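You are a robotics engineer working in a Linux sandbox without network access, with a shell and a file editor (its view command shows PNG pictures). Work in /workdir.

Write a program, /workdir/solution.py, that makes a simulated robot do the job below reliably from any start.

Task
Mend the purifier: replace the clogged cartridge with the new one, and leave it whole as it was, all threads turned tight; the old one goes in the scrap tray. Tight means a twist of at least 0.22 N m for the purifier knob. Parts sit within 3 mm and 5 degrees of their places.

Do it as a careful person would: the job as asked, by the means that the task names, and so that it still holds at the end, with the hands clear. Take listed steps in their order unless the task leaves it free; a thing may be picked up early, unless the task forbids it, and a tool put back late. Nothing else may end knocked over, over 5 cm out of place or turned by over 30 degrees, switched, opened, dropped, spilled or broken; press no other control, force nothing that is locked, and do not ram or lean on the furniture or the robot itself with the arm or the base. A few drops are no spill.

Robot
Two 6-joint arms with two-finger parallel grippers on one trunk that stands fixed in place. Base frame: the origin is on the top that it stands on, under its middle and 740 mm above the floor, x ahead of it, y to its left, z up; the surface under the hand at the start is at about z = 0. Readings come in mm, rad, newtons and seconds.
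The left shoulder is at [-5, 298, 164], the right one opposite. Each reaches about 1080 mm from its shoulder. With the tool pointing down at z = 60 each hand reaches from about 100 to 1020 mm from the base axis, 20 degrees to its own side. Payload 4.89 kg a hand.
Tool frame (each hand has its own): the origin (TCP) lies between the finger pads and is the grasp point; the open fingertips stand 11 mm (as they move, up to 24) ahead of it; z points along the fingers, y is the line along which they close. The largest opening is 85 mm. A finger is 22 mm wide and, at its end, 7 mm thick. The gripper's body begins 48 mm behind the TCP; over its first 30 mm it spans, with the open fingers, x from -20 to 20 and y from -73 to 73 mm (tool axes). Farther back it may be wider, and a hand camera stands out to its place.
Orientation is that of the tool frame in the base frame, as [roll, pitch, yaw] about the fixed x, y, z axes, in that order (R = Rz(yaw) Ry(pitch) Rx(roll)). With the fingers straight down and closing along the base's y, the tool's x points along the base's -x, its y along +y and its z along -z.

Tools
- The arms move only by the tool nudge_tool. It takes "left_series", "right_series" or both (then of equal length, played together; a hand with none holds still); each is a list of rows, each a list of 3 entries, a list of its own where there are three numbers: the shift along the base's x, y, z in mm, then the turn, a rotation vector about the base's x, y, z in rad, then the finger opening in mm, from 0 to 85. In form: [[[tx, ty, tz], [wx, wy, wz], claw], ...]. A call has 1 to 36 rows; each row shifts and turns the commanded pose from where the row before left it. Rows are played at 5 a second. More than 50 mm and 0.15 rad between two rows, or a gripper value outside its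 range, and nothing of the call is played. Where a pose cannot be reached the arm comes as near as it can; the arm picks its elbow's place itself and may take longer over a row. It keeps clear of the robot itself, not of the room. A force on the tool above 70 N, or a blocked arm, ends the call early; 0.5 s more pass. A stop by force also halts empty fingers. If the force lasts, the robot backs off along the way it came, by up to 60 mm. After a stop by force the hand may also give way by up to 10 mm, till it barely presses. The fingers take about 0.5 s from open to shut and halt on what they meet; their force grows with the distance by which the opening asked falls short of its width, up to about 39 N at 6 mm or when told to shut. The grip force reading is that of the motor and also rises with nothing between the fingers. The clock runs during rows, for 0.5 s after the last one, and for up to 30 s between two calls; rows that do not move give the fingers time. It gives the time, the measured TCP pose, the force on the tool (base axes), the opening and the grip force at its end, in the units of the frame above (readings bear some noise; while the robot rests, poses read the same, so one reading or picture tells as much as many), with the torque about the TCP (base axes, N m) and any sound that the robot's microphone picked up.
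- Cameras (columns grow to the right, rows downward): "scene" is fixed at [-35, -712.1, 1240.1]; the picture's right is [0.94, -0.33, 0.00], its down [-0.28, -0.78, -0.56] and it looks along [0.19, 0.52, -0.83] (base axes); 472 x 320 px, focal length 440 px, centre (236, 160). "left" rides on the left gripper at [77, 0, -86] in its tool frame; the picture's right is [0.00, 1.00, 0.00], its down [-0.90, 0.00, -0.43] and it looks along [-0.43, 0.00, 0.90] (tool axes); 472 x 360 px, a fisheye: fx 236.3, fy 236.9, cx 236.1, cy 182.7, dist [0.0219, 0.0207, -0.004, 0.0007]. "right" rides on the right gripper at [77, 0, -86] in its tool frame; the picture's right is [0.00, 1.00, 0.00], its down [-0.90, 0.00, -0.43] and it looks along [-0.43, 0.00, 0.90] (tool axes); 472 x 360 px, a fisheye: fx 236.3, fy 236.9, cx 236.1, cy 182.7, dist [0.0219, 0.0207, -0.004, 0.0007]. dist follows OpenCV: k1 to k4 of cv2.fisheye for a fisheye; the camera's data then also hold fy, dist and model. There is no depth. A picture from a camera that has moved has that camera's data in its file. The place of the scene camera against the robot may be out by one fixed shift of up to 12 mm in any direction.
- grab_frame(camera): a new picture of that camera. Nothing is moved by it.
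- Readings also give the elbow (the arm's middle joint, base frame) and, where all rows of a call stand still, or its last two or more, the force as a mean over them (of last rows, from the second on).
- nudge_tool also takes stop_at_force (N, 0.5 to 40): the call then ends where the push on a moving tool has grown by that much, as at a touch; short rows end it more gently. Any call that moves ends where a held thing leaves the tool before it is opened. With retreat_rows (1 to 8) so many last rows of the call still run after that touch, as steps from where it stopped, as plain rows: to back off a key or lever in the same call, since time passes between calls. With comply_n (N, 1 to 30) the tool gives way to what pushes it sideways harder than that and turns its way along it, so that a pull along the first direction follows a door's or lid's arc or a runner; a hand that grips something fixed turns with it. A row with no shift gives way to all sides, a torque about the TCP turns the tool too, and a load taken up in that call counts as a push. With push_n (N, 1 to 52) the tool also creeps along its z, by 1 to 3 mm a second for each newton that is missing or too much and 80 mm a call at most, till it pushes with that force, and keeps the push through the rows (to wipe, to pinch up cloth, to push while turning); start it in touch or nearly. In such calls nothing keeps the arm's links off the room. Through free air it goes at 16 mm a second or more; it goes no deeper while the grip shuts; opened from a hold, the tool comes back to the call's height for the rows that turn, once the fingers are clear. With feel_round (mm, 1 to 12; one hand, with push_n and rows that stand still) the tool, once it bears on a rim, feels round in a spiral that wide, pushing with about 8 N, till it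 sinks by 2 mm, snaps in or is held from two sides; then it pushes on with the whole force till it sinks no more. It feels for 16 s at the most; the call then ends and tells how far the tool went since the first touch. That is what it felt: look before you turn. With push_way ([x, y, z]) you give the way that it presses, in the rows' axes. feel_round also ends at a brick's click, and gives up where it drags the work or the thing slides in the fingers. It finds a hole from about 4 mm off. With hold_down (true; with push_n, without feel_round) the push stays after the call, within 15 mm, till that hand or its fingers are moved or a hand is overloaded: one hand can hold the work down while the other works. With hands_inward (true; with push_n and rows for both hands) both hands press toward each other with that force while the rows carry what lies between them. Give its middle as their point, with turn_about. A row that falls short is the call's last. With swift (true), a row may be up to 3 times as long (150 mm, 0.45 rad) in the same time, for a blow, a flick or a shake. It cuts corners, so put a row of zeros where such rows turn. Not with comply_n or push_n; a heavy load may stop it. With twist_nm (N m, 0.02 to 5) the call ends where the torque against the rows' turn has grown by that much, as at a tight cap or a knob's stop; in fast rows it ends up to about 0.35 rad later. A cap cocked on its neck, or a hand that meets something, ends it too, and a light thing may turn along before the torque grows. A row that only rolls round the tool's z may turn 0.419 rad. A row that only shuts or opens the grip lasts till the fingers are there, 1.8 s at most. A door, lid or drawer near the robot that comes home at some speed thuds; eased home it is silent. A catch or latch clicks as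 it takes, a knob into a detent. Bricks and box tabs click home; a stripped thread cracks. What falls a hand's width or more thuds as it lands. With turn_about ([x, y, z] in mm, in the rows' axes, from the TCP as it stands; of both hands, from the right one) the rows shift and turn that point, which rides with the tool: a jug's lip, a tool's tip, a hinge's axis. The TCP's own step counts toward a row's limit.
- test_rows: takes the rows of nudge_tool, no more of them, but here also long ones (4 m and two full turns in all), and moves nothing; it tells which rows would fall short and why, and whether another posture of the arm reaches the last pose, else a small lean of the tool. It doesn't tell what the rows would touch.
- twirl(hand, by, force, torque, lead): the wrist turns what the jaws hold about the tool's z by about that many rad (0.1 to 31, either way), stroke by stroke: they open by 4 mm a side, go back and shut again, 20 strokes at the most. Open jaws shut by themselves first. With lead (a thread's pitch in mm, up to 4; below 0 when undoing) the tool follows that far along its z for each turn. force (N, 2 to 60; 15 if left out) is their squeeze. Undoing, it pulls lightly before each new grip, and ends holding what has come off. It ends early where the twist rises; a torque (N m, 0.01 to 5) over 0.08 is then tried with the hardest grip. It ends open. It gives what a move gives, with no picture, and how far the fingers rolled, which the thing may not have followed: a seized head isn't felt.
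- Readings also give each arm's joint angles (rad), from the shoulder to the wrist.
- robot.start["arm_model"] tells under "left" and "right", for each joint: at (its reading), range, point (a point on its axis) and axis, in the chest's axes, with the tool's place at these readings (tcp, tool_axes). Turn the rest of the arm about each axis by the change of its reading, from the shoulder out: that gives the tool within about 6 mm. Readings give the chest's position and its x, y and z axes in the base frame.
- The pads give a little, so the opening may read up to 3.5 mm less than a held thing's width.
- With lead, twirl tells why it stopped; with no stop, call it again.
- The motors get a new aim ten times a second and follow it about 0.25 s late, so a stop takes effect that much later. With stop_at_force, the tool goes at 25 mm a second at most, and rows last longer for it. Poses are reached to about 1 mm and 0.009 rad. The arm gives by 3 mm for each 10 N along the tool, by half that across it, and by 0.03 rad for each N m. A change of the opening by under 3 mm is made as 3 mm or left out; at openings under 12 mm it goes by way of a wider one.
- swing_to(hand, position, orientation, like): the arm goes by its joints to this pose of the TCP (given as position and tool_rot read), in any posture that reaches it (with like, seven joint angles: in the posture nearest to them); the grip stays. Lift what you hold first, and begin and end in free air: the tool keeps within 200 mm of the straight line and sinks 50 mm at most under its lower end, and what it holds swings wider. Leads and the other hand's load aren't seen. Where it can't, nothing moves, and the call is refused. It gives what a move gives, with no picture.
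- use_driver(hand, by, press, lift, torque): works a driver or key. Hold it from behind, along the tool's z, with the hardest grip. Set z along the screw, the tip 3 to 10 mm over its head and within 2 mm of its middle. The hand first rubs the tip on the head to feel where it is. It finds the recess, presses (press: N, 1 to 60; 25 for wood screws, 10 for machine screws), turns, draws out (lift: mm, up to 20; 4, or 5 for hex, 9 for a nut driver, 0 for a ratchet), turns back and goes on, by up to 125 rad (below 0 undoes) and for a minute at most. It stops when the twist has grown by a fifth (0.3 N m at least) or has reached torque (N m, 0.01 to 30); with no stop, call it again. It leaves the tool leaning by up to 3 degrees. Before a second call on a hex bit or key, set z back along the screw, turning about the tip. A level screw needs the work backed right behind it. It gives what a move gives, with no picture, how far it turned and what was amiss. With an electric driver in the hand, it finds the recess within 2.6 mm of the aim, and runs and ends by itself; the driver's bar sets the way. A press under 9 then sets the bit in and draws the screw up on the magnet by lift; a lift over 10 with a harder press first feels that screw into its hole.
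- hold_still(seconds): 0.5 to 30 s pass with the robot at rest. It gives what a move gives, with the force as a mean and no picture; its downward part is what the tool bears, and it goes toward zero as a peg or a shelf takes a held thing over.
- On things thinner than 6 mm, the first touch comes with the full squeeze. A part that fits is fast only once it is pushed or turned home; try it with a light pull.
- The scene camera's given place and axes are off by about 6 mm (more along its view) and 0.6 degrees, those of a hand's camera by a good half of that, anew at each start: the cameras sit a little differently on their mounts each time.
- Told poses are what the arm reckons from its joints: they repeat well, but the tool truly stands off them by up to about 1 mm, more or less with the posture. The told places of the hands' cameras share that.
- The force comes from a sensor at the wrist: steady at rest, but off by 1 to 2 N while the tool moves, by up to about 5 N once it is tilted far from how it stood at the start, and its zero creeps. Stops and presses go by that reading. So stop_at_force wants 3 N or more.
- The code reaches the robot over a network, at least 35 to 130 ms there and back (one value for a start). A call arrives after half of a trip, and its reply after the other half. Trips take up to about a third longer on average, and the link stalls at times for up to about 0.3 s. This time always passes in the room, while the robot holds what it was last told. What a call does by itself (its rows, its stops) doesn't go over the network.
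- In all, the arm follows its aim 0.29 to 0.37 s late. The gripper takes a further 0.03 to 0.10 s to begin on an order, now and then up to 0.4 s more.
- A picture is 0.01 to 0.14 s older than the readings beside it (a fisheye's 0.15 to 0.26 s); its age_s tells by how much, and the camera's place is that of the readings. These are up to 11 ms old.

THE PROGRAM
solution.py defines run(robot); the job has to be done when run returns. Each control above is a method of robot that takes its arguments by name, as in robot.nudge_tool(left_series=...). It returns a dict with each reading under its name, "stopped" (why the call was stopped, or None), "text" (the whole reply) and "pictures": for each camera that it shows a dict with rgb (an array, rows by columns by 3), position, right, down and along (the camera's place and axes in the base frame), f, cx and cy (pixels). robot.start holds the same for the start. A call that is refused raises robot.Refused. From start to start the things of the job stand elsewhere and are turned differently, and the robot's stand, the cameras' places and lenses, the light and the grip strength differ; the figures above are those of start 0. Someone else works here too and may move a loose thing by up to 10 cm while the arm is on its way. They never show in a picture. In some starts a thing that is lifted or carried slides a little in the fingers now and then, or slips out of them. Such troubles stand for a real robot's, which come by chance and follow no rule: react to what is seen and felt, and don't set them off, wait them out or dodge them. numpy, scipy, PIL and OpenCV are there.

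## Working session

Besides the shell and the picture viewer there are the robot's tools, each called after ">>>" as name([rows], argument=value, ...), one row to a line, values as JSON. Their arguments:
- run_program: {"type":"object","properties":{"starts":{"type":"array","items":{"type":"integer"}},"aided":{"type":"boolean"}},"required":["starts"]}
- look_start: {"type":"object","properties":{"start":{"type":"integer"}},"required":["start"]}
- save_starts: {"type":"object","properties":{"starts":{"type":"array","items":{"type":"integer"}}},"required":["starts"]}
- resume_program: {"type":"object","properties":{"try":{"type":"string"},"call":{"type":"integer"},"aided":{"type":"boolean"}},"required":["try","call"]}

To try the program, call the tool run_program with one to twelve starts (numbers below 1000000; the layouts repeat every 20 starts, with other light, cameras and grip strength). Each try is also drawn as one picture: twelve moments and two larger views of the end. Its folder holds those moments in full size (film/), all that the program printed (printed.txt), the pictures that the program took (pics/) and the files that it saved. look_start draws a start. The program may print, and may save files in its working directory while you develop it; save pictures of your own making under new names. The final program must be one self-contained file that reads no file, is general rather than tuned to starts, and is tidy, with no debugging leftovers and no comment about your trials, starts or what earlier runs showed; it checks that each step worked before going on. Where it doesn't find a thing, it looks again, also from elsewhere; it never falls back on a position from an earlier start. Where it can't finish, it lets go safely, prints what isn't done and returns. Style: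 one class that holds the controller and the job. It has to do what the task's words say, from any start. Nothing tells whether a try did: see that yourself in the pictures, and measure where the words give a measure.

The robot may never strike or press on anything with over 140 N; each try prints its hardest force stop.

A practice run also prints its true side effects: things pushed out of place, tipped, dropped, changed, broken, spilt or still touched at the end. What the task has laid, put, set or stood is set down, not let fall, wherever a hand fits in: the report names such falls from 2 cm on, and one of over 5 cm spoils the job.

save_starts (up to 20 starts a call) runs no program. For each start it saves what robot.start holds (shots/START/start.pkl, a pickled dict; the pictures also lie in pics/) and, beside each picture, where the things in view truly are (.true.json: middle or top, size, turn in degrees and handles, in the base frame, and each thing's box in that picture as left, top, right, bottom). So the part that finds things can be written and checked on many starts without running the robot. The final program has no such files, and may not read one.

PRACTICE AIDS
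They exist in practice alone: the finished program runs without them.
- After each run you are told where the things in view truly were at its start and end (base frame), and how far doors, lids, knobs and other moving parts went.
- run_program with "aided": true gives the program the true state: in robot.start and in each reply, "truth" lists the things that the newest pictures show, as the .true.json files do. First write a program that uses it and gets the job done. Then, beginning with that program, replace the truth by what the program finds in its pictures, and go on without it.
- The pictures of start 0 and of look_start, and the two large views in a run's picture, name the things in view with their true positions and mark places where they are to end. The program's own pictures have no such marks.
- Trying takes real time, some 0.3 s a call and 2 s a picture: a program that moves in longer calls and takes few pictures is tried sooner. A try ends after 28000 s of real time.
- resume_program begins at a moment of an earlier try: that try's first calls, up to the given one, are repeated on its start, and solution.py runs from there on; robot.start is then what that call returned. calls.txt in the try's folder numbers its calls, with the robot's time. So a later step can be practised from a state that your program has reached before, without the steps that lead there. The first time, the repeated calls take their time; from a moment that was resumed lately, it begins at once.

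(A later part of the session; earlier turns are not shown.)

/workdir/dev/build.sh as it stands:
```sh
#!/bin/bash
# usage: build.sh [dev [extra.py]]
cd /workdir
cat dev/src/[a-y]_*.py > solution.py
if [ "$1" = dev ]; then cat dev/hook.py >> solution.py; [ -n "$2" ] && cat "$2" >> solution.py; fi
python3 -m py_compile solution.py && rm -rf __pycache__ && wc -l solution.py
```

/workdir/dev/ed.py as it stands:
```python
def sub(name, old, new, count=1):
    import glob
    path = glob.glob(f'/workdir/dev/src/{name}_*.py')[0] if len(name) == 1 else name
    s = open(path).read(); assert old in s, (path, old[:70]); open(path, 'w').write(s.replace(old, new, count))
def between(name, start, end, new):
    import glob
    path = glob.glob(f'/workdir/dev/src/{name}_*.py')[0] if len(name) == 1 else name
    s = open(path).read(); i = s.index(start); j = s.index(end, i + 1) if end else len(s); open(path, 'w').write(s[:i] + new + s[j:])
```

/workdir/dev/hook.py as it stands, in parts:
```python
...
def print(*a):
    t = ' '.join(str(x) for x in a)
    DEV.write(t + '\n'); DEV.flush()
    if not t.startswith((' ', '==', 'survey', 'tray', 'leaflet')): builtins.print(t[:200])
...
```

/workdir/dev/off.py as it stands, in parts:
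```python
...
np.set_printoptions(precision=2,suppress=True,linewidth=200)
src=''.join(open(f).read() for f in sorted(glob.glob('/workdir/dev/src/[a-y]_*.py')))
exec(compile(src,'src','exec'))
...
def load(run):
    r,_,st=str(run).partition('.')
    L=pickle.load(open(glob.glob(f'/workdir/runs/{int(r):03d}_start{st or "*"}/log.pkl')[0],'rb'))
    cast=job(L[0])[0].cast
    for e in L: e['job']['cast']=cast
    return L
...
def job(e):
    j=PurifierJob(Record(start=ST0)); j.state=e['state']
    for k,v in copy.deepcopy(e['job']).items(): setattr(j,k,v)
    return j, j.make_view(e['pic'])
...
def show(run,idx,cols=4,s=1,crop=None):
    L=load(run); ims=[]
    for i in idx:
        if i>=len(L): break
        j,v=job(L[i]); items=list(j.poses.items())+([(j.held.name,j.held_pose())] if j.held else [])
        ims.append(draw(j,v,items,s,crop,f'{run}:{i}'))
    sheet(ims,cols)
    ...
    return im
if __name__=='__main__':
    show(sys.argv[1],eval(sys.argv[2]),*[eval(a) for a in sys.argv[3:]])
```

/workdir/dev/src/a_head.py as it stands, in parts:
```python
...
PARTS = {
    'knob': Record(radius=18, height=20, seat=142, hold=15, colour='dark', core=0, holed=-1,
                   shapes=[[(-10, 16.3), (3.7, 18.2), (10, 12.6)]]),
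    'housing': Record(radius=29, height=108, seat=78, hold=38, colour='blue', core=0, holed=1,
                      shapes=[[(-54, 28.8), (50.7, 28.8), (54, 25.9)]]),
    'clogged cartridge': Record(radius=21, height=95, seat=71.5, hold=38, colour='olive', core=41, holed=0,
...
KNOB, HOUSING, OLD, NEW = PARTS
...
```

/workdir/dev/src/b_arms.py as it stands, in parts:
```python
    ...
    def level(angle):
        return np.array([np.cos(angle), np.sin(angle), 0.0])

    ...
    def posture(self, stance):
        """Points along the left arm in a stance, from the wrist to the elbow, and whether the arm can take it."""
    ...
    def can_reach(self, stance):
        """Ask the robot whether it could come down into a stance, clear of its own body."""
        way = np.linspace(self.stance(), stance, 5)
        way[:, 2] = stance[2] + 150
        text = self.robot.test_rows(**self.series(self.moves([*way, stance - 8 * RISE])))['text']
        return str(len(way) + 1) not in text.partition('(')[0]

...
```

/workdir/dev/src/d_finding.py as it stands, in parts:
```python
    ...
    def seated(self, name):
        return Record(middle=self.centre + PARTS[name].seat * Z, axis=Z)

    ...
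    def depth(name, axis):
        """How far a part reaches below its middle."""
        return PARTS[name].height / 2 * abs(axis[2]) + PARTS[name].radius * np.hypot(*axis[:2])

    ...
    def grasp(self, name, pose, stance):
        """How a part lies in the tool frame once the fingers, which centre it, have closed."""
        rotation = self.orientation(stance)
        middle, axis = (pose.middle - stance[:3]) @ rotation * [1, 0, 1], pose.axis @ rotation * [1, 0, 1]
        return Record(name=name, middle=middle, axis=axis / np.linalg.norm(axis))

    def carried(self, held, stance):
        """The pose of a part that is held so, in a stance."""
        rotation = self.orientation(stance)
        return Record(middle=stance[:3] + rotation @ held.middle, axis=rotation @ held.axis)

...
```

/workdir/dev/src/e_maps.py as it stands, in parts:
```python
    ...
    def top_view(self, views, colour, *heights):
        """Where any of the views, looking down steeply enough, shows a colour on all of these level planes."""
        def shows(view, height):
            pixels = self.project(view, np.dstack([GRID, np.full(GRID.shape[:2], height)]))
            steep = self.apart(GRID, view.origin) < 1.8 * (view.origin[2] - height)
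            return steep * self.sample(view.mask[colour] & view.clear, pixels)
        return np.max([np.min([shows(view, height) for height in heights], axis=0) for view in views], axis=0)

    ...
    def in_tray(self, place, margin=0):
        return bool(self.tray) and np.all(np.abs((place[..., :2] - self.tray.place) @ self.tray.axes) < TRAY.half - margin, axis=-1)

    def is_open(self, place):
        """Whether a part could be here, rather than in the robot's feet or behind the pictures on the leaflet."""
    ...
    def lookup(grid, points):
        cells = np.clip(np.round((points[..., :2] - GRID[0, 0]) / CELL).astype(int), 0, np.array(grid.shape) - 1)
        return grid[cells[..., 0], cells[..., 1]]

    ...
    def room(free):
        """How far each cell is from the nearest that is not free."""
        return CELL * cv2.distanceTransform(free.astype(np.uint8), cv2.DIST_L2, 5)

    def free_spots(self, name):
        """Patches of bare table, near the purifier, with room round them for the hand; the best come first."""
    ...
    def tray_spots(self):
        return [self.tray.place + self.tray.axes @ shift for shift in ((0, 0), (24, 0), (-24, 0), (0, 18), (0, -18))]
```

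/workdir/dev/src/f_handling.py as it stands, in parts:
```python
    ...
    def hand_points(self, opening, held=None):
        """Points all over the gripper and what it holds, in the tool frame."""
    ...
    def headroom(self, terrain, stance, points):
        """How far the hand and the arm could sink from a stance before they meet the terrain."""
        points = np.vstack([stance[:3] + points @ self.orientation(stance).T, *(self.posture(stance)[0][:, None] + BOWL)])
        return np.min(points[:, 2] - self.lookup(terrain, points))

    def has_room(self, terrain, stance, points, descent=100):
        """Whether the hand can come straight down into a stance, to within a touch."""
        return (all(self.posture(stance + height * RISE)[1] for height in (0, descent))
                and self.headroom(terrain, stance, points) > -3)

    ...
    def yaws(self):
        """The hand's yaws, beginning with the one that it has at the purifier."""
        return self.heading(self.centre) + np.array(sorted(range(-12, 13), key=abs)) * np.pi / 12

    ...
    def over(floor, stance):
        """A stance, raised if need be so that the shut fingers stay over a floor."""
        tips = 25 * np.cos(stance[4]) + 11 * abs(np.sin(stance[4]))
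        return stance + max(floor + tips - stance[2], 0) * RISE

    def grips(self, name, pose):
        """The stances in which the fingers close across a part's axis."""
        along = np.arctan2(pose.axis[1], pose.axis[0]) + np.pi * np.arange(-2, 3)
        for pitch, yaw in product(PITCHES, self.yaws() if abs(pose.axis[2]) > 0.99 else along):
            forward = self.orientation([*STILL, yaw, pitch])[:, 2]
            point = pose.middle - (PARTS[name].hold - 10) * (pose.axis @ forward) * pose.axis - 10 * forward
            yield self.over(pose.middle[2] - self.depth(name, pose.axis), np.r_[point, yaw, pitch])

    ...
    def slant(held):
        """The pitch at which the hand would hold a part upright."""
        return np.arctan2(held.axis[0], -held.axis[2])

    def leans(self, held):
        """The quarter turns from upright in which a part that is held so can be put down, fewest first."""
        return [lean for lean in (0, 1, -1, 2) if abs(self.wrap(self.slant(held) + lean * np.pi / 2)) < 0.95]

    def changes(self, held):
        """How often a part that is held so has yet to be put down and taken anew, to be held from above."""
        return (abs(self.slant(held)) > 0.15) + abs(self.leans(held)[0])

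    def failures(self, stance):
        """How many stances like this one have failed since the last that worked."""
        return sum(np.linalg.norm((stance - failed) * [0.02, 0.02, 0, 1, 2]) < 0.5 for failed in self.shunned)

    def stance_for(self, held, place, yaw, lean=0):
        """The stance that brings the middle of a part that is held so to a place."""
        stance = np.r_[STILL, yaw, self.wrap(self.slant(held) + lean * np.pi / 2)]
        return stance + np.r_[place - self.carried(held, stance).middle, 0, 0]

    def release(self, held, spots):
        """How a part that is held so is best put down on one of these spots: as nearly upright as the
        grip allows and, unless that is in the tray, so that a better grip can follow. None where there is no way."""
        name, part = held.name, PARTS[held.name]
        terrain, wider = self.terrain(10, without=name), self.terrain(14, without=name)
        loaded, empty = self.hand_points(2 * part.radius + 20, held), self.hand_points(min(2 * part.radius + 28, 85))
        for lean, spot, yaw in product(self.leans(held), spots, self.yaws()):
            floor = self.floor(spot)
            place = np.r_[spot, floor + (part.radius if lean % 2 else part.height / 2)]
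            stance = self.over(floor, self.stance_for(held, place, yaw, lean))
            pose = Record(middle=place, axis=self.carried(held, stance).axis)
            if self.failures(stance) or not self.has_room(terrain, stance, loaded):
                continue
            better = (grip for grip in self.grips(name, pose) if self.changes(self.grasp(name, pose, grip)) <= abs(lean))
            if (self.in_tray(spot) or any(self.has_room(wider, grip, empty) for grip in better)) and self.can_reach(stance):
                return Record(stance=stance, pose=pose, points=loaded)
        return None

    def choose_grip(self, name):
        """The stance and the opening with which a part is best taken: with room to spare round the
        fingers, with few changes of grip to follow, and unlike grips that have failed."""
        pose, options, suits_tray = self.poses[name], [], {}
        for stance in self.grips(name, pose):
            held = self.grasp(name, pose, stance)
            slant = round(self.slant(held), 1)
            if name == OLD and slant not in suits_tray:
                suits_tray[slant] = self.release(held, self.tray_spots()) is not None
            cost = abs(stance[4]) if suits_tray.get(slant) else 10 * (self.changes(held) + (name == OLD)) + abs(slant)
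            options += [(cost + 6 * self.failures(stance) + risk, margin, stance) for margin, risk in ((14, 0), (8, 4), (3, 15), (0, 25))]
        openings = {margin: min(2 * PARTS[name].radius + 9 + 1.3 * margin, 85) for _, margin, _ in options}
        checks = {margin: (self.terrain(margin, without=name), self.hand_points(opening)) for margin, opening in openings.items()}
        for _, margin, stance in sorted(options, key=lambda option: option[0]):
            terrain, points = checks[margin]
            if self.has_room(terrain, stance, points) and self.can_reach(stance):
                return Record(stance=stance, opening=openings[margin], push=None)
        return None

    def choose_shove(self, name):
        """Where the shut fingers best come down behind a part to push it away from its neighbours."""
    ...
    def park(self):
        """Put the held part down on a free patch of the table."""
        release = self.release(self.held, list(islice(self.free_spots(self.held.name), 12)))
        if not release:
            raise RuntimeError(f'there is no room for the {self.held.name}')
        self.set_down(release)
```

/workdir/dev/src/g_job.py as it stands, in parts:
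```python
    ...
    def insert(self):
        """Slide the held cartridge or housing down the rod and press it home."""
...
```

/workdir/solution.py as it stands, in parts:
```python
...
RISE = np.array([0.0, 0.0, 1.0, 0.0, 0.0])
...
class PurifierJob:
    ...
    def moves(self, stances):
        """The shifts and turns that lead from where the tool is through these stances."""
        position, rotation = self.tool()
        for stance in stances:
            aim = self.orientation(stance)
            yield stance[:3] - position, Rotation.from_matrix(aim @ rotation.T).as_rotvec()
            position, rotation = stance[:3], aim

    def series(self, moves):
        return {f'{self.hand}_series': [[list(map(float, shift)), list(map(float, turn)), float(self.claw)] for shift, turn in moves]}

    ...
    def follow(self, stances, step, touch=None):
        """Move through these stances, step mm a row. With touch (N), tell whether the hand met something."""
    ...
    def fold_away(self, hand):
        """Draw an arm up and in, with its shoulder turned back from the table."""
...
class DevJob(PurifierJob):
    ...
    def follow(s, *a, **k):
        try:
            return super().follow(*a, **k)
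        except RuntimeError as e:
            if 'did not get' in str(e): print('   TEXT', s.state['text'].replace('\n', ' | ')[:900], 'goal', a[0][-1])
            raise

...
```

```bash
cd /workdir; grep -n "FORCED DROP housing" -A6 runs/024_start47/dev.txt | cut -c1-200; grep -h "feel_round': 4" runs/02[0-4]*/dev.txt | cut -c1-20,62-200 | head -12; grep -n "def start_thread" -A22 dev/src_v1/g_job.py;  grep -B7 -A2 TEXT runs/024_start4[56]/dev.txt | cut -c1-560 | sed 's/runs.024_start//; s/dev.txt//'
```

```text
93:FORCED DROP housing at [184.7 -80.6 261.4]
94-Setback: the housing slipped from the fingers.
95-   #203 look 43 t483 at [184.8 -80.3 340.2  -1.1  -0. ] w 60.8
96-     MISSED housing [174.0, -115.0, 142.0] 47
97-   #206 look 44 t488 at [ 430.5 -110.2  339.9   -0.8    0. ] w 60.8
98-     NEWPOSE housing [  95.6 -157.1   38.1] ax [-46 -82  35] agr 0.49/0.72 fill 1.00 | err [ -78.4  -42.1 -103.9] tilt 47
99-   grip housing ([91.0, -165.0, 51.0], [-2.08, 0.0], 85) tests 1 cpu 0.0
   #230 t523 nudge_t3 -129.3  164.1] F [0.8, -0.1, 0.4] T -0.01 w 33.5  | stopped in row 3 (left hand): it sank and bears again, or is held from two sides
   #277 t607 nudge_t  -130.2  164.7] F [-2.2, 11.4, 7.1] T -0.02 w 33.6  | 
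   #389 t814 nudge_t -77.2 165.1] F [2.3, -7.0, 6.0] T 0.0 w 34.0  | 
   #198 t471 nudge_t -78.5 164.1] F [2.7, -10.3, 9.3] T 0.02 w 33.6  | 
   #199 t470 nudge_t -78.8 163.7] F [-1.0, -0.1, 1.2] T 0.0 w 33.6  | stopped in row 3 (left hand): it sank and bears again, or is held from two sides
   #196 t466 nudge_t -29.2 165.5] F [0.1, -0.1, 0.6] T -0.06 w 33.5  | stopped in row 3 (left hand): it sank and bears again, or is held from two sides
   #220 t528 nudge_t -78.7 164.2] F [0.0, -1.8, 0.4] T -0.03 w 35.6  | stopped in row 3 (left hand): it sank and bears again, or is held from two sides
   #208 t499 nudge_t8 -129.5  164.2] F [0.6, -1.4, 0.6] T 0.06 w 33.6  | stopped in row 3 (left hand): it sank and bears again, or is held from two sides
   #278 t595 nudge_t8 -128.7  165.7] F [5.2, -16.1, 0.9] T 0.01 w 33.4  | 
   #320 t633 nudge_t -78.2 164.7] F [-0.6, 0.4, 0.1] T 0.01 w 35.6  | stopped in row 3 (left hand): it sank and bears again, or is held from two sides
   #192 t502 nudge_t -79.2 164.1] F [-1.0, 0.9, 0.8] T -0.01 w 34.6  | stopped in row 3 (left hand): it sank and bears again, or is held from two sides
   #274 t615 nudge_t -79.1 164.7] F [-0.4, 0.5, -0.6] T 0.01 w 33.6  | stopped in row 3 (left hand): it sank and bears again, or is held from two sides
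47:    def start_thread(self):
48-        """Set the held knob on the rod and turn it until a light pull shows that the thread holds it."""
49-        home = self.over_rod(2.2)
50-        if not self.follow([home], 3, touch=4):
51-            raise RuntimeError('the knob did not meet the rod')
52-        self.play([(STILL, -0.25 * Z)] * 16, push_n=5, twist_nm=0.2)
53-        resting = self.stance()
54-        if not self.follow([resting + 10 * RISE], 2, touch=8):
55-            raise RuntimeError('the knob did not catch its thread')
56-        self.follow([resting + RISE], 2)
57-        self.poses[KNOB], self.held = self.held_pose(), None
58-
59-    def tighten(self):
60-        for _ in range(6):
61-            if 'twist' in self.twirl(31, torque=TWIST):
62-                break
63-        else:
64-            raise RuntimeError('the knob does not come tight')
65-        self.follow([self.stance() + 65 * RISE], 20)
66-        self.poses[KNOB] = self.seated(KNOB)
67-        self.observe()
68-        self.check_seated(KNOB)
69-
45/-     seen knob [185.7  17.7  10. ] ax [  0   0 100] agr 0.87/1.00 fill 1.00 | err [ 0.7 -2.3  0. ] tilt 0 hole 1.00
45/-== STEP set_aside housing t 310.6
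45/-   grip housing ([285.0, -81.0, 116.0], [-0.9, 0.0], 85) tests 1 cpu 0.0
45/-   #67 look 16 t316 at [284.6 -81.3 181.4  -0.9   0. ] w 85.1
45/-     seen housing [285.  -81.4  77.8] ax [  0   0 100] agr 0.90/0.75 fill 0.86 | err [ 0.  -1.4 -0.2] tilt 0
45/-   #68 t320 nudge_tool {'stop_at_force': 7} [285.  -81.4 115.8] F [0.2, 0.4, 0.8] T -0.01 w 85.1  | 
45/-FORCED DROP housing at [285.  -81.5 128.2]
45/:   TEXT time: 325.9 | left_position: [284.9, -81.5, 139.6] | left_tool_rot: [-3.14, 0.002, 2.248] | left_contact_force: [0.1, 0.0, 0.4] | left_mean force: [0.07, 0.16, 0.27] | left_ft_torque: [0.02, 0.04, -0.02] | left_grip_width: 57.7 | left_gripper_force: 37.7 | left_joint angles: [0.902, 0.222, 0.0, 1.876, 2.1, 1.569, 0.009] | left_elbow: [112.9, 342.0, 579.0] | right_position: [103.7, -183.3, 700.1] | right_tool_rot: [-3.141, -0.001, -2.342] | right_contact_force: [-0.2, -0.4, 0.3] | right_mean force: [-0.11, -0.31, 0.28] | r
45/-Setback: the arm did not get where it was sent (it fell short).
45/-   release housing [372.  40.  92.] [-0.9, -0.0] axis [ 0. -0.  1.]
--
46/-== STEP put_in new cartridge t 345.4
46/-   grip new cartridge ([206.0, -169.0, 86.0], [-0.84, 0.0], 69.2) tests 1 cpu 0.0
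46/-   #112 look 25 t353 at [ 207.  -168.4  149.8   -0.8    0. ] w 69.7
46/-     MISSED knob [478.0, 247.0, 17.0] 139
46/-     seen new cartridge [ 204.7 -169.    47.5] ax [  0   0 100] agr 0.80/0.76 fill 1.00 | err [-0.3  0.  -0.5] tilt 0
46/-   #113 t357 nudge_tool {'stop_at_force': 7} [ 204.3 -169.7   85.6] F [-0.8, 0.2, 0.4] T -0.01 w 69.7  | 
46/-FORCED DROP new cartridge at [ 204.8 -168.2   96. ]
46/:   TEXT time: 362.9 | left_position: [204.6, -168.4, 102.5] | left_tool_rot: [-3.141, 0.002, 2.302] | left_contact_force: [-0.8, -0.5, -0.4] | left_mean force: [-0.67, -0.23, -0.11] | left_ft_torque: [0.03, -0.13, -0.02] | left_grip_width: 40.8 | left_gripper_force: 31.5 | left_joint angles: [1.107, 0.389, 0.0, 1.754, 2.145, 1.571, 0.269] | left_elbow: [125.9, 272.0, 557.1] | right_position: [103.9, -183.0, 700.2] | right_tool_rot: [-3.138, 0.002, -2.342] | right_contact_force: [0.5, 0.0, -0.4] | right_mean force: [0.57, -0.03, -
46/-Setback: the arm did not get where it was sent (it fell short).
46/-   #123 look 27 t370 at [284.8 -30.  238.7  -0.8   0. ] w 40.8
```

```bash
cd /workdir; python3 - <<'E'
import sys; sys.path.insert(0,'dev')
from off import *
L=load('24.47')
idx=[i for i,e in enumerate(L) if any(t['name']=='purifier housing' and t['centre'][2]>130 and t['tilt']>10 for t in e['truth'] or [])]
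print(idx,[t for t in L[idx[0]]['truth'] if 'housing' in t['name']])
show('24.47',idx[:8],4)
E
```

```text
[43, 44, 45, 46, 47, 48, 49, 50, 51, 52, 53, 54, 55, 56, 57, 58, 59, 60, 61, 62] [{'name': 'purifier housing', 'centre': [174.0, -115.0, 142.0], 'size': [58.0, 58.0, 108.0], 'yaw': -91.0, 'tilt': 47, 'foot_top_z': [80.0, 204.0]}]
```

View /tmp/m.png

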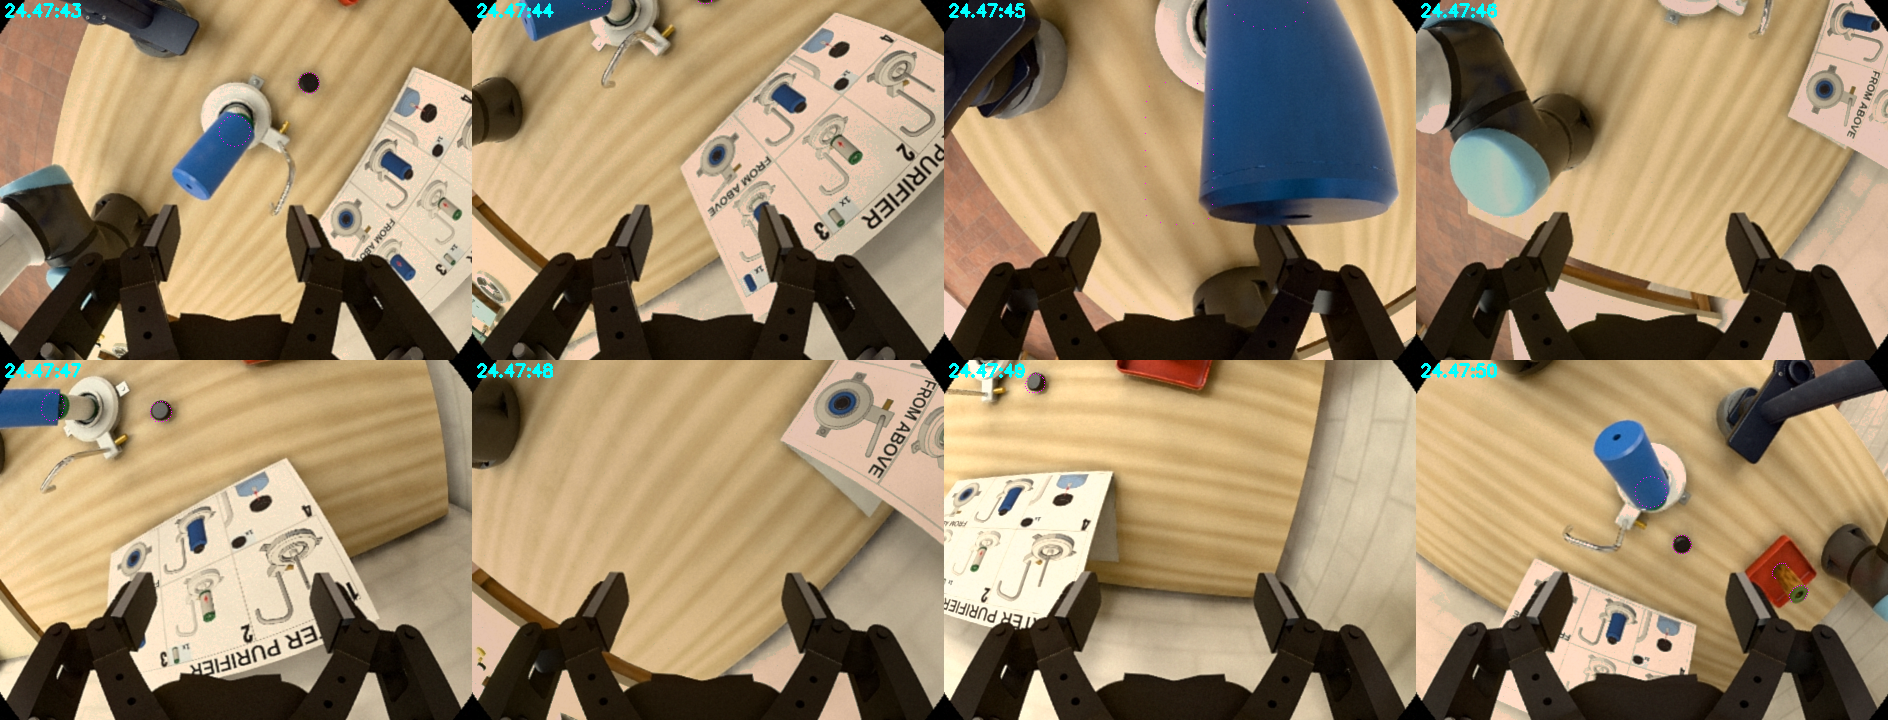

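```bash
cd /workdir; cat >> dev/off.py <<'E'
def full(run,i):
    """the job at look i with its table map, can_reach stubbed"""
    L=load(run); j,v=job(L[i]); j.can_reach=lambda s: True
    for e in L[:i+1]:
        k,w=job(e); j.table|=k.top_view([w],'wood',0)>.5
    return j,v
E
python3 - <<'E'
import sys; sys.path.insert(0,'dev')
from off import *
j,v=full('24.43',53)
h=j.held; print(h, j.slant(h), j.leans(h))
spots=list(islice(j.free_spots(KNOB),12)); print(np.array(spots).tolist())
terrain,wider=j.terrain(10,without=KNOB),j.terrain(14,without=KNOB)
loaded,empty=j.hand_points(56,h),j.hand_points(64)
for spot in spots[:3]:
    for yaw in j.yaws()[::3]:
        place=np.r_[spot,18]; s=j.over(0,j.stance_for(h,place,yaw,1))
        pose=Record(middle=place,axis=j.carried(h,s).axis)
        print(spot,s,j.posture(s)[1],'%.1f'%j.headroom(terrain,s,loaded),[ '%.0f'%j.headroom(wider,g,empty) for g in j.grips(KNOB,pose) if j.changes(j.grasp(KNOB,pose,g))<=1])
E
```

```text
namespace(name='knob', middle=array([-6.13,  0.  , 16.26]), axis=array([-0.72,  0.  ,  0.69])) -2.3385920198460766 [1, 2]
[[312.0, 40.0], [132.0, -184.0], [172.0, -216.0], [240.0, -236.0], [196.0, -260.0], [276.0, -272.0], [232.0, -296.0], [264.0, 60.0], [328.0, -284.0], [168.0, 36.0], [380.0, -276.0], [292.0, -320.0]]
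[312.  40.] [303.27  53.05  25.63  -0.98  -0.77] False -82.9 ['-111', '-111', '-111', '-111', '-111']
[312.  40.] [310.96  55.67  25.63  -1.5   -0.77] False -22.7 ['-154', '-154', '-102', '-102', '-102']
[312.  40.] [296.6   43.05  25.63  -0.2   -0.77] True -20.9 ['-82', '-82', '-82', '-82', '-82']
[312.  40.] [322.34  51.81  25.63  -2.29  -0.77] True -75.1 ['-142', '-142', '-92', '-92', '-92']
[312.  40.] [298.95  31.27  25.63   0.59  -0.77] True -84.4 ['-104', '-104', '-57', '-57', '-57']
[312.  40.] [327.67  41.04  25.63  -3.08  -0.77] False -88.7 ['-15', '-15', '-15', '-15', '-15']
[312.  40.] [308.95  24.6   25.63   1.38  -0.77] True -126.2 ['-23', '-23', '3', '3', '3']
[312.  40.] [323.81  29.66  25.63  -3.86  -0.77] False -6.5 ['-31', '-31', '-12', '-12', '-12']
[312.  40.] [320.73  26.95  25.63   2.16  -0.77] False -103.9 ['-83', '-83', '-10', '-10', '-10']
[ 132. -184.] [ 123.27 -170.95   25.63   -0.98   -0.77] True -829.7 ['5', '5', '5', '5', '5']
[ 132. -184.] [ 130.96 -168.33   25.63   -1.5    -0.77] True -75.6 ['-142', '-142', '-142', '-142', '-142']
[ 132. -184.] [ 116.6  -180.95   25.63   -0.2    -0.77] True -782.2 ['-12', '-12', '-12', '-12', '-12']
[ 132. -184.] [ 142.34 -172.19   25.63   -2.29   -0.77] True -133.7 ['-901', '-901', '-840', '-840', '-840']
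[ 132. -184.] [ 118.95 -192.73   25.63    0.59   -0.77] True -892.7 ['-142', '-142', '-92', '-92', '-92']
[ 132. -184.] [ 147.67 -182.96   25.63   -3.08   -0.77] True -75.6 ['-840', '-840', '-840', '-840', '-840']
[ 132. -184.] [ 128.95 -199.4    25.63    1.38   -0.77] False -803.8 ['-101', '-101', '-101', '-101', '-101']
[ 132. -184.] [ 143.81 -194.34   25.63   -3.86   -0.77] False 0.2 ['-837', '-837', '-837', '-837', '-837']
[ 132. -184.] [ 140.73 -197.05   25.63    2.16   -0.77] False 0.2 ['-842', '-842', '-842', '-842', '-842']
[ 172. -216.] [ 163.27 -202.95   25.63   -0.98   -0.77] True -819.8 ['5', '5', '5', '5', '5']
[ 172. -216.] [ 170.96 -200.33   25.63   -1.5    -0.77] True -84.4 ['-142', '-142', '-142', '-142', '-142']
[ 172. -216.] [ 156.6  -212.95   25.63   -0.2    -0.77] True -765.0 ['4', '4', '4', '4', '4']
[ 172. -216.] [ 182.34 -204.19   25.63   -2.29   -0.77] True -126.2 ['-884', '-884', '-822', '-822', '-822']
[ 172. -216.] [ 158.95 -224.73   25.63    0.59   -0.77] True -892.7 ['-128', '-128', '-101', '-101', '-101']
[ 172. -216.] [ 187.67 -214.96   25.63   -3.08   -0.77] True -47.3 ['-884', '-884', '-822', '-822', '-822']
[ 172. -216.] [ 168.95 -231.4    25.63    1.38   -0.77] False -213.9 ['-142', '-142', '-92', '-92', '-92']
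[ 172. -216.] [ 183.81 -226.34   25.63   -3.86   -0.77] False 0.2 ['-837', '-837', '-837', '-837', '-837']
[ 172. -216.] [ 180.73 -229.05   25.63    2.16   -0.77] False 0.2 ['-832', '-832', '-832', '-832', '-832']
```

```bash
cd /workdir; python3 - <<'E'
import sys; sys.path.insert(0,'dev')
from ed import *
between('f','    def release','    def choose_grip','''    def release(self, held, spots):
        """How a part that is held so is best put down on one of these spots: as nearly upright as the
        grip allows and, outside the tray, so that a better grip can follow or, failing that, one that
        is nearly as good. None where there is no way."""
        name, part = held.name, PARTS[held.name]
        terrain, wider = self.terrain(10, without=name), self.terrain(14, without=name)
        loaded, empty = self.hand_points(2 * part.radius + 20, held), self.hand_points(min(2 * part.radius + 28, 85))
        for lean, slack, spot, yaw in product(self.leans(held), (0, 1), spots, self.yaws()):
            floor = self.floor(spot)
            place = np.r_[spot, floor + (part.radius if lean % 2 else part.height / 2)]
            stance = self.over(floor, self.stance_for(held, place, yaw, lean))
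            pose = Record(middle=place, axis=self.carried(held, stance).axis)
            if self.failures(stance) or not self.has_room(terrain, stance, loaded):
                continue
            next_grips = (grip for grip in self.grips(name, pose) if self.changes(self.grasp(name, pose, grip)) <= abs(lean) + slack)
            if (self.in_tray(spot) or any(self.has_room(wider, grip, empty) for grip in next_grips)) and self.can_reach(stance):
                return Record(stance=stance, pose=pose, points=loaded)
        return None

''')
sub('f',"list(islice(self.free_spots(self.held.name), 12))","list(self.free_spots(self.held.name))")
E
cat > dev/plansim.py <<'E'
"""play the regrasp planning offline from random fallen poses"""
import sys; sys.path.insert(0,'/workdir/dev')
from off import *
import time
from multiprocessing import Pool
def one(r):
    rng=np.random.default_rng(1); L=load(r)
    i=[i for i,e in enumerate(L) if e['job']['held'] and e['job']['held'].name==HOUSING and e['job']['spout'] is not None]
    if not i: return []
    j,v=full(r,i[0]); j.held=None; base=copy.deepcopy(j.poses); out=[]
    for name,kind in [(KNOB,'down'),(KNOB,'lying'),(HOUSING,'lying'),(HOUSING,'down'),(OLD,'lying'),(NEW,'lying')]*int(sys.argv[2]):
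        j.poses=copy.deepcopy(base); part=PARTS[name]
        if name==KNOB: j.poses={HOUSING:j.seated(HOUSING),NEW:j.seated(NEW)}
        elif name!=HOUSING: j.poses[HOUSING]=Record(middle=np.r_[next(j.free_spots(HOUSING)),54],axis=Z); j.poses.pop(OLD)
        j.poses.pop(name,None); room=j.room(j.terrain(0)==0)
        while True:
            p=j.centre[:2]+rng.normal(0,130,2); axis=-Z if kind=='down' else j.level(rng.uniform(0,7))
            m=np.r_[p,j.depth(name,axis)]
            pts=m+np.linspace(-1,1,5)[:,None]*axis*max(part.height/2-part.radius,0)
            if p[0]>20 and j.lookup(room,pts).min()>part.radius+2 and j.is_open(m): break
        j.poses[name]=first=Record(middle=m,axis=axis); res='loop'; t=time.process_time(); worst=0
        for n in range(7):
            plan=j.choose_grip(name)
            if not plan:
                res='shove' if j.choose_shove(name) else 'nogrip'; break
            held=j.grasp(name,j.poses.pop(name),plan.stance)
            if (j.release(held,j.tray_spots()) if name==OLD else not j.changes(held)): res='ok'; break
            t1=time.process_time(); rel=j.release(held,list(j.free_spots(name))); worst=max(worst,time.process_time()-t1)
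            if not rel: res='noroom'; break
            j.poses[name]=rel.pose
            if abs(rel.pose.axis[2])>.9: rel.pose.axis=Z*np.sign(rel.pose.axis[2])
        out.append((r,name,kind,res,n,first.middle,first.axis,worst))
    return out
if __name__=='__main__':
    R=sum(Pool(2).map(one,eval(sys.argv[1]),1),[])
    from collections import Counter
    for key in sorted({x[1:3] for x in R}): print(key,sorted(Counter(x[3]+str(x[4]) for x in R if x[1:3]==key).items()),'worst s %.1f'%max(x[7] for x in R if x[1:3]==key))
    for x in R:
        if x[3] not in('ok','shove'): print(*x[:7])
E
time python3 dev/plansim.py "runs(24)+['21.30','21.32','21.34','21.35','21.36','21.38','22.41','22.24']" 2
```

```text
('clogged cartridge', 'lying') [('nogrip0', 4), ('ok0', 26), ('ok1', 3), ('shove0', 5)] worst s 0.4
('housing', 'down') [('ok2', 33), ('ok3', 5)] worst s 1.5
('housing', 'lying') [('nogrip0', 1), ('ok1', 19), ('ok2', 16), ('shove0', 2)] worst s 0.4
('knob', 'down') [('ok2', 38)] worst s 0.7
('knob', 'lying') [('ok1', 7), ('ok2', 30), ('shove0', 1)] worst s 0.4
('new cartridge', 'lying') [('nogrip0', 5), ('ok1', 7), ('ok2', 22), ('shove0', 4)] worst s 0.4
24.47 new cartridge lying nogrip 0 [  40.24 -129.99   21.  ] [-0.41 -0.91  0.  ]
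24.47 clogged cartridge lying nogrip 0 [119.62  33.39  21.  ] [ 0.96 -0.29  0.  ]
24.47 new cartridge lying nogrip 0 [  57.12 -224.86   21.  ] [-0.39  0.92  0.  ]
24.49 clogged cartridge lying nogrip 0 [235.02 235.08  21.  ] [0.99 0.14 0.  ]
24.53 new cartridge lying nogrip 0 [ 70.87 -98.09  21.  ] [-0.97 -0.23  0.  ]
24.57 new cartridge lying nogrip 0 [  72.43 -121.39   21.  ] [1.   0.05 0.  ]
24.57 clogged cartridge lying nogrip 0 [ 37.91 147.35  21.  ] [-0.23  0.97  0.  ]
21.30 housing lying nogrip 0 [  57.77 -224.58   29.  ] [-0.39  0.92  0.  ]
21.30 clogged cartridge lying nogrip 0 [  55.34 -243.22   21.  ] [-0.4   0.91  0.  ]
22.24 new cartridge lying nogrip 0 [ 20.15 -95.5   21.  ] [-0.97 -0.23  0.  ]
real	1m15.756s
user	2m21.487s
sys	0m0.757s
```

```bash
cd /workdir; dev/build.sh >/dev/null; cat >> solution.py <<'E'


def run(robot):
    j = PurifierJob(robot); j.fold_away('right')
    j.follow([np.array([400, 300, 340, -1.0, 0])], 45)
    j.follow([np.array([330, 347, 240, -1.89, -0.29])], 45)
    s = np.array([265.4, 347, 109, -1.89, -0.29])
    for claw in (0, 40, 62, 85):
        j.claw = claw
        way = [s + h * RISE for h in range(150, -20, -10)]
        print(claw, robot.test_rows(**j.series(j.moves(way)))['text'][:500])
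    j.claw = 62
    for d in (-0.3, -0.15, 0.15, 0.3):
        way = [s + h * RISE + [0, 0, 0, d, 0] for h in range(150, -20, -10)]
        print(d, robot.test_rows(**j.series(j.moves(way)))['text'][:300])
    print(robot.test_rows(**j.series(j.moves([s + 150 * RISE, s - 8 * RISE]))))
E
```

```text
(no output)
```

>>> run_program(starts=[49], aided=true)

```text
start 49: the program ran to its end; ended at 11 s after 12 calls; force stops 0; side effects: none; picture: runs/025_start49/film.png
truly, at the start (base frame, mm): new cartridge middle [137.0, -231.0, 48.0], turned -102.0 degrees; purifier housing middle [285.0, -30.0, 78.0], turned -90.0 degrees; purifier knob middle [285.0, -30.0, 142.0], turned -90.0 degrees; scrap tray top [263.0, 345.0, 4.0], turned 86.0 degrees; purifier leaflet middle [546.0, 215.0, 133.0], turned -83.0 degrees
truly, at the end (base frame, mm): new cartridge middle [137.0, -231.0, 48.0], turned -102.0 degrees; purifier housing middle [285.0, -30.0, 78.0], turned -90.0 degrees; purifier knob middle [285.0, -30.0, 142.0], turned -90.0 degrees; scrap tray top [263.0, 345.0, 4.0], turned 86.0 degrees; scrap tray middle [263.0, 345.0, 15.0], turned -94.0 degrees; purifier leaflet middle [546.0, 215.0, 133.0], turned -83.0 degrees
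xes)
62 left hand would fall short: row 10, 11, 12, 13, 14, 15, 16, 17 (row 10: the arm would meet the robot's body; short by 5.0 mm and 0.0 rad; no clear posture reaches the last pose from here; it does with the tool turned by [0.087, 0.244, -0.07] rad about the base axes)
85 left hand would fall short: row 10, 11, 12, 13, 14, 15, 16, 17 (row 10: the arm would meet the robot's body; short by 5.0 mm and 0.0 rad; no clear posture reaches the last pose from here; it does with the tool turned by [0.087, 0.244, -0.07] rad about the base axes)
-0.3 every row is in reach
-0.15 every row is in reach
0.15 left hand would fall short: row 7, 8, 9, 10, 11, 12, 13, 14, 15, 16, 17 (row 7: the arm would meet the robot's body; short by 6.0 mm and 0.0 rad; no clear posture reaches the last pose from here; it does with the tool turned by [0.035, 0.244, -0.07] rad about the base axes)
0.3 left hand would fall short: row 6, 7, 8, 9, 10, 11, 12, 13, 14, 15, 16, 17 (row 6: the arm would meet the robot's body; short by 7.0 mm and 0.0 rad; no clear posture reaches the last pose from here; it does with the tool turned by [0.0, 0.244, -0.07] rad about the base axes)
{'stopped': None, 'text': "left hand would fall short: row 2 (row 2: the arm would meet the robot's body; short by 73.0 mm and 0.0 rad; no clear posture reaches the last pose from here; it does with the tool turned by [0.087, 0.244, -0.07] rad about the base axes)", 'left hand would fall short': "row 2 (row 2: the arm would meet the robot's body; short by 73.0 mm and 0.0 rad; no clear posture reaches the last pose from here; it does with the tool turned by [0.087, 0.244, -0.07] rad about the base axes)", 'truth': [{'name': 'new cartridge', 'centre': [137.0, -231.0, 48.0], 'size': [42.0, 42.0, 95.0], 'yaw': -102.0, 'tilt': 0, 'foot_top_z':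 [0.0, 95.0]}, {'name': 'purifier housing', 'centre': [285.0, -30.0, 78.0], 'size': [58.0, 58.0, 108.0], 'yaw': -90.0, 'tilt': 0, 'foot_top_z': [24.0, 132.0]}, {'name': 'purifier knob', 'centre': [285.0, -30.0, 142.0], 'size': [36.0, 36.0, 20.0], 'yaw': -90.0, 'tilt': 0, 'foot_top_z': [132.0, 152.0]}, {'name': 'scrap tray', 'top': [263.0, 345.0, 4.0], 'size': [140.0, 120.0], 'yaw': 86.0}, {'name': 'scrap tray', 'centre': [263.0, 345.0, 15.0], 'size': [150.0, 130.0, 30.0], 'yaw': -94.0, 'tilt': 0, 'foot_top_z': [0.0, 30.0]}, {'name': 'purifier leaflet', 'centre': [546.0, 215.0, 133.0], 'size': [420.0, 193.0, 265.0], 'yaw': -83.0, 'tilt': 0, 'foot_top_z': [0.0, 265.0]}], 'pictures': {}}
```

```bash
cd /workdir; head -2 runs/025_start49/printed.txt | cut -c1-200
```

```text
0 left hand would fall short: row 10, 11, 12, 13, 14, 15, 16, 17 (row 10: the arm would meet the robot's body; short by 5.0 mm and 0.0 rad; no clear posture reaches the last pose from here; it does wi
40 left hand would fall short: row 10, 11, 12, 13, 14, 15, 16, 17 (row 10: the arm would meet the robot's body; short by 5.0 mm and 0.0 rad; no clear posture reaches the last pose from here; it does w
```

```bash
cd /workdir; grep -c "out of reach" runs/0{17,20,21,22,24}_*/dev.txt | grep -v ":0"; grep -h "^   #.*out of reach" runs/0{17,20,21,22}_*/dev.txt | cut -c1-200 | head
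```

```text
runs/017_start13/dev.txt:1
runs/024_start49/dev.txt:28
   #201 left hand out of reach, approached as far as the arm can: row 5 (row 5: joint 3 at its end (1 is at the shoulder); short by 6.0 mm and 0.0 rad)
```

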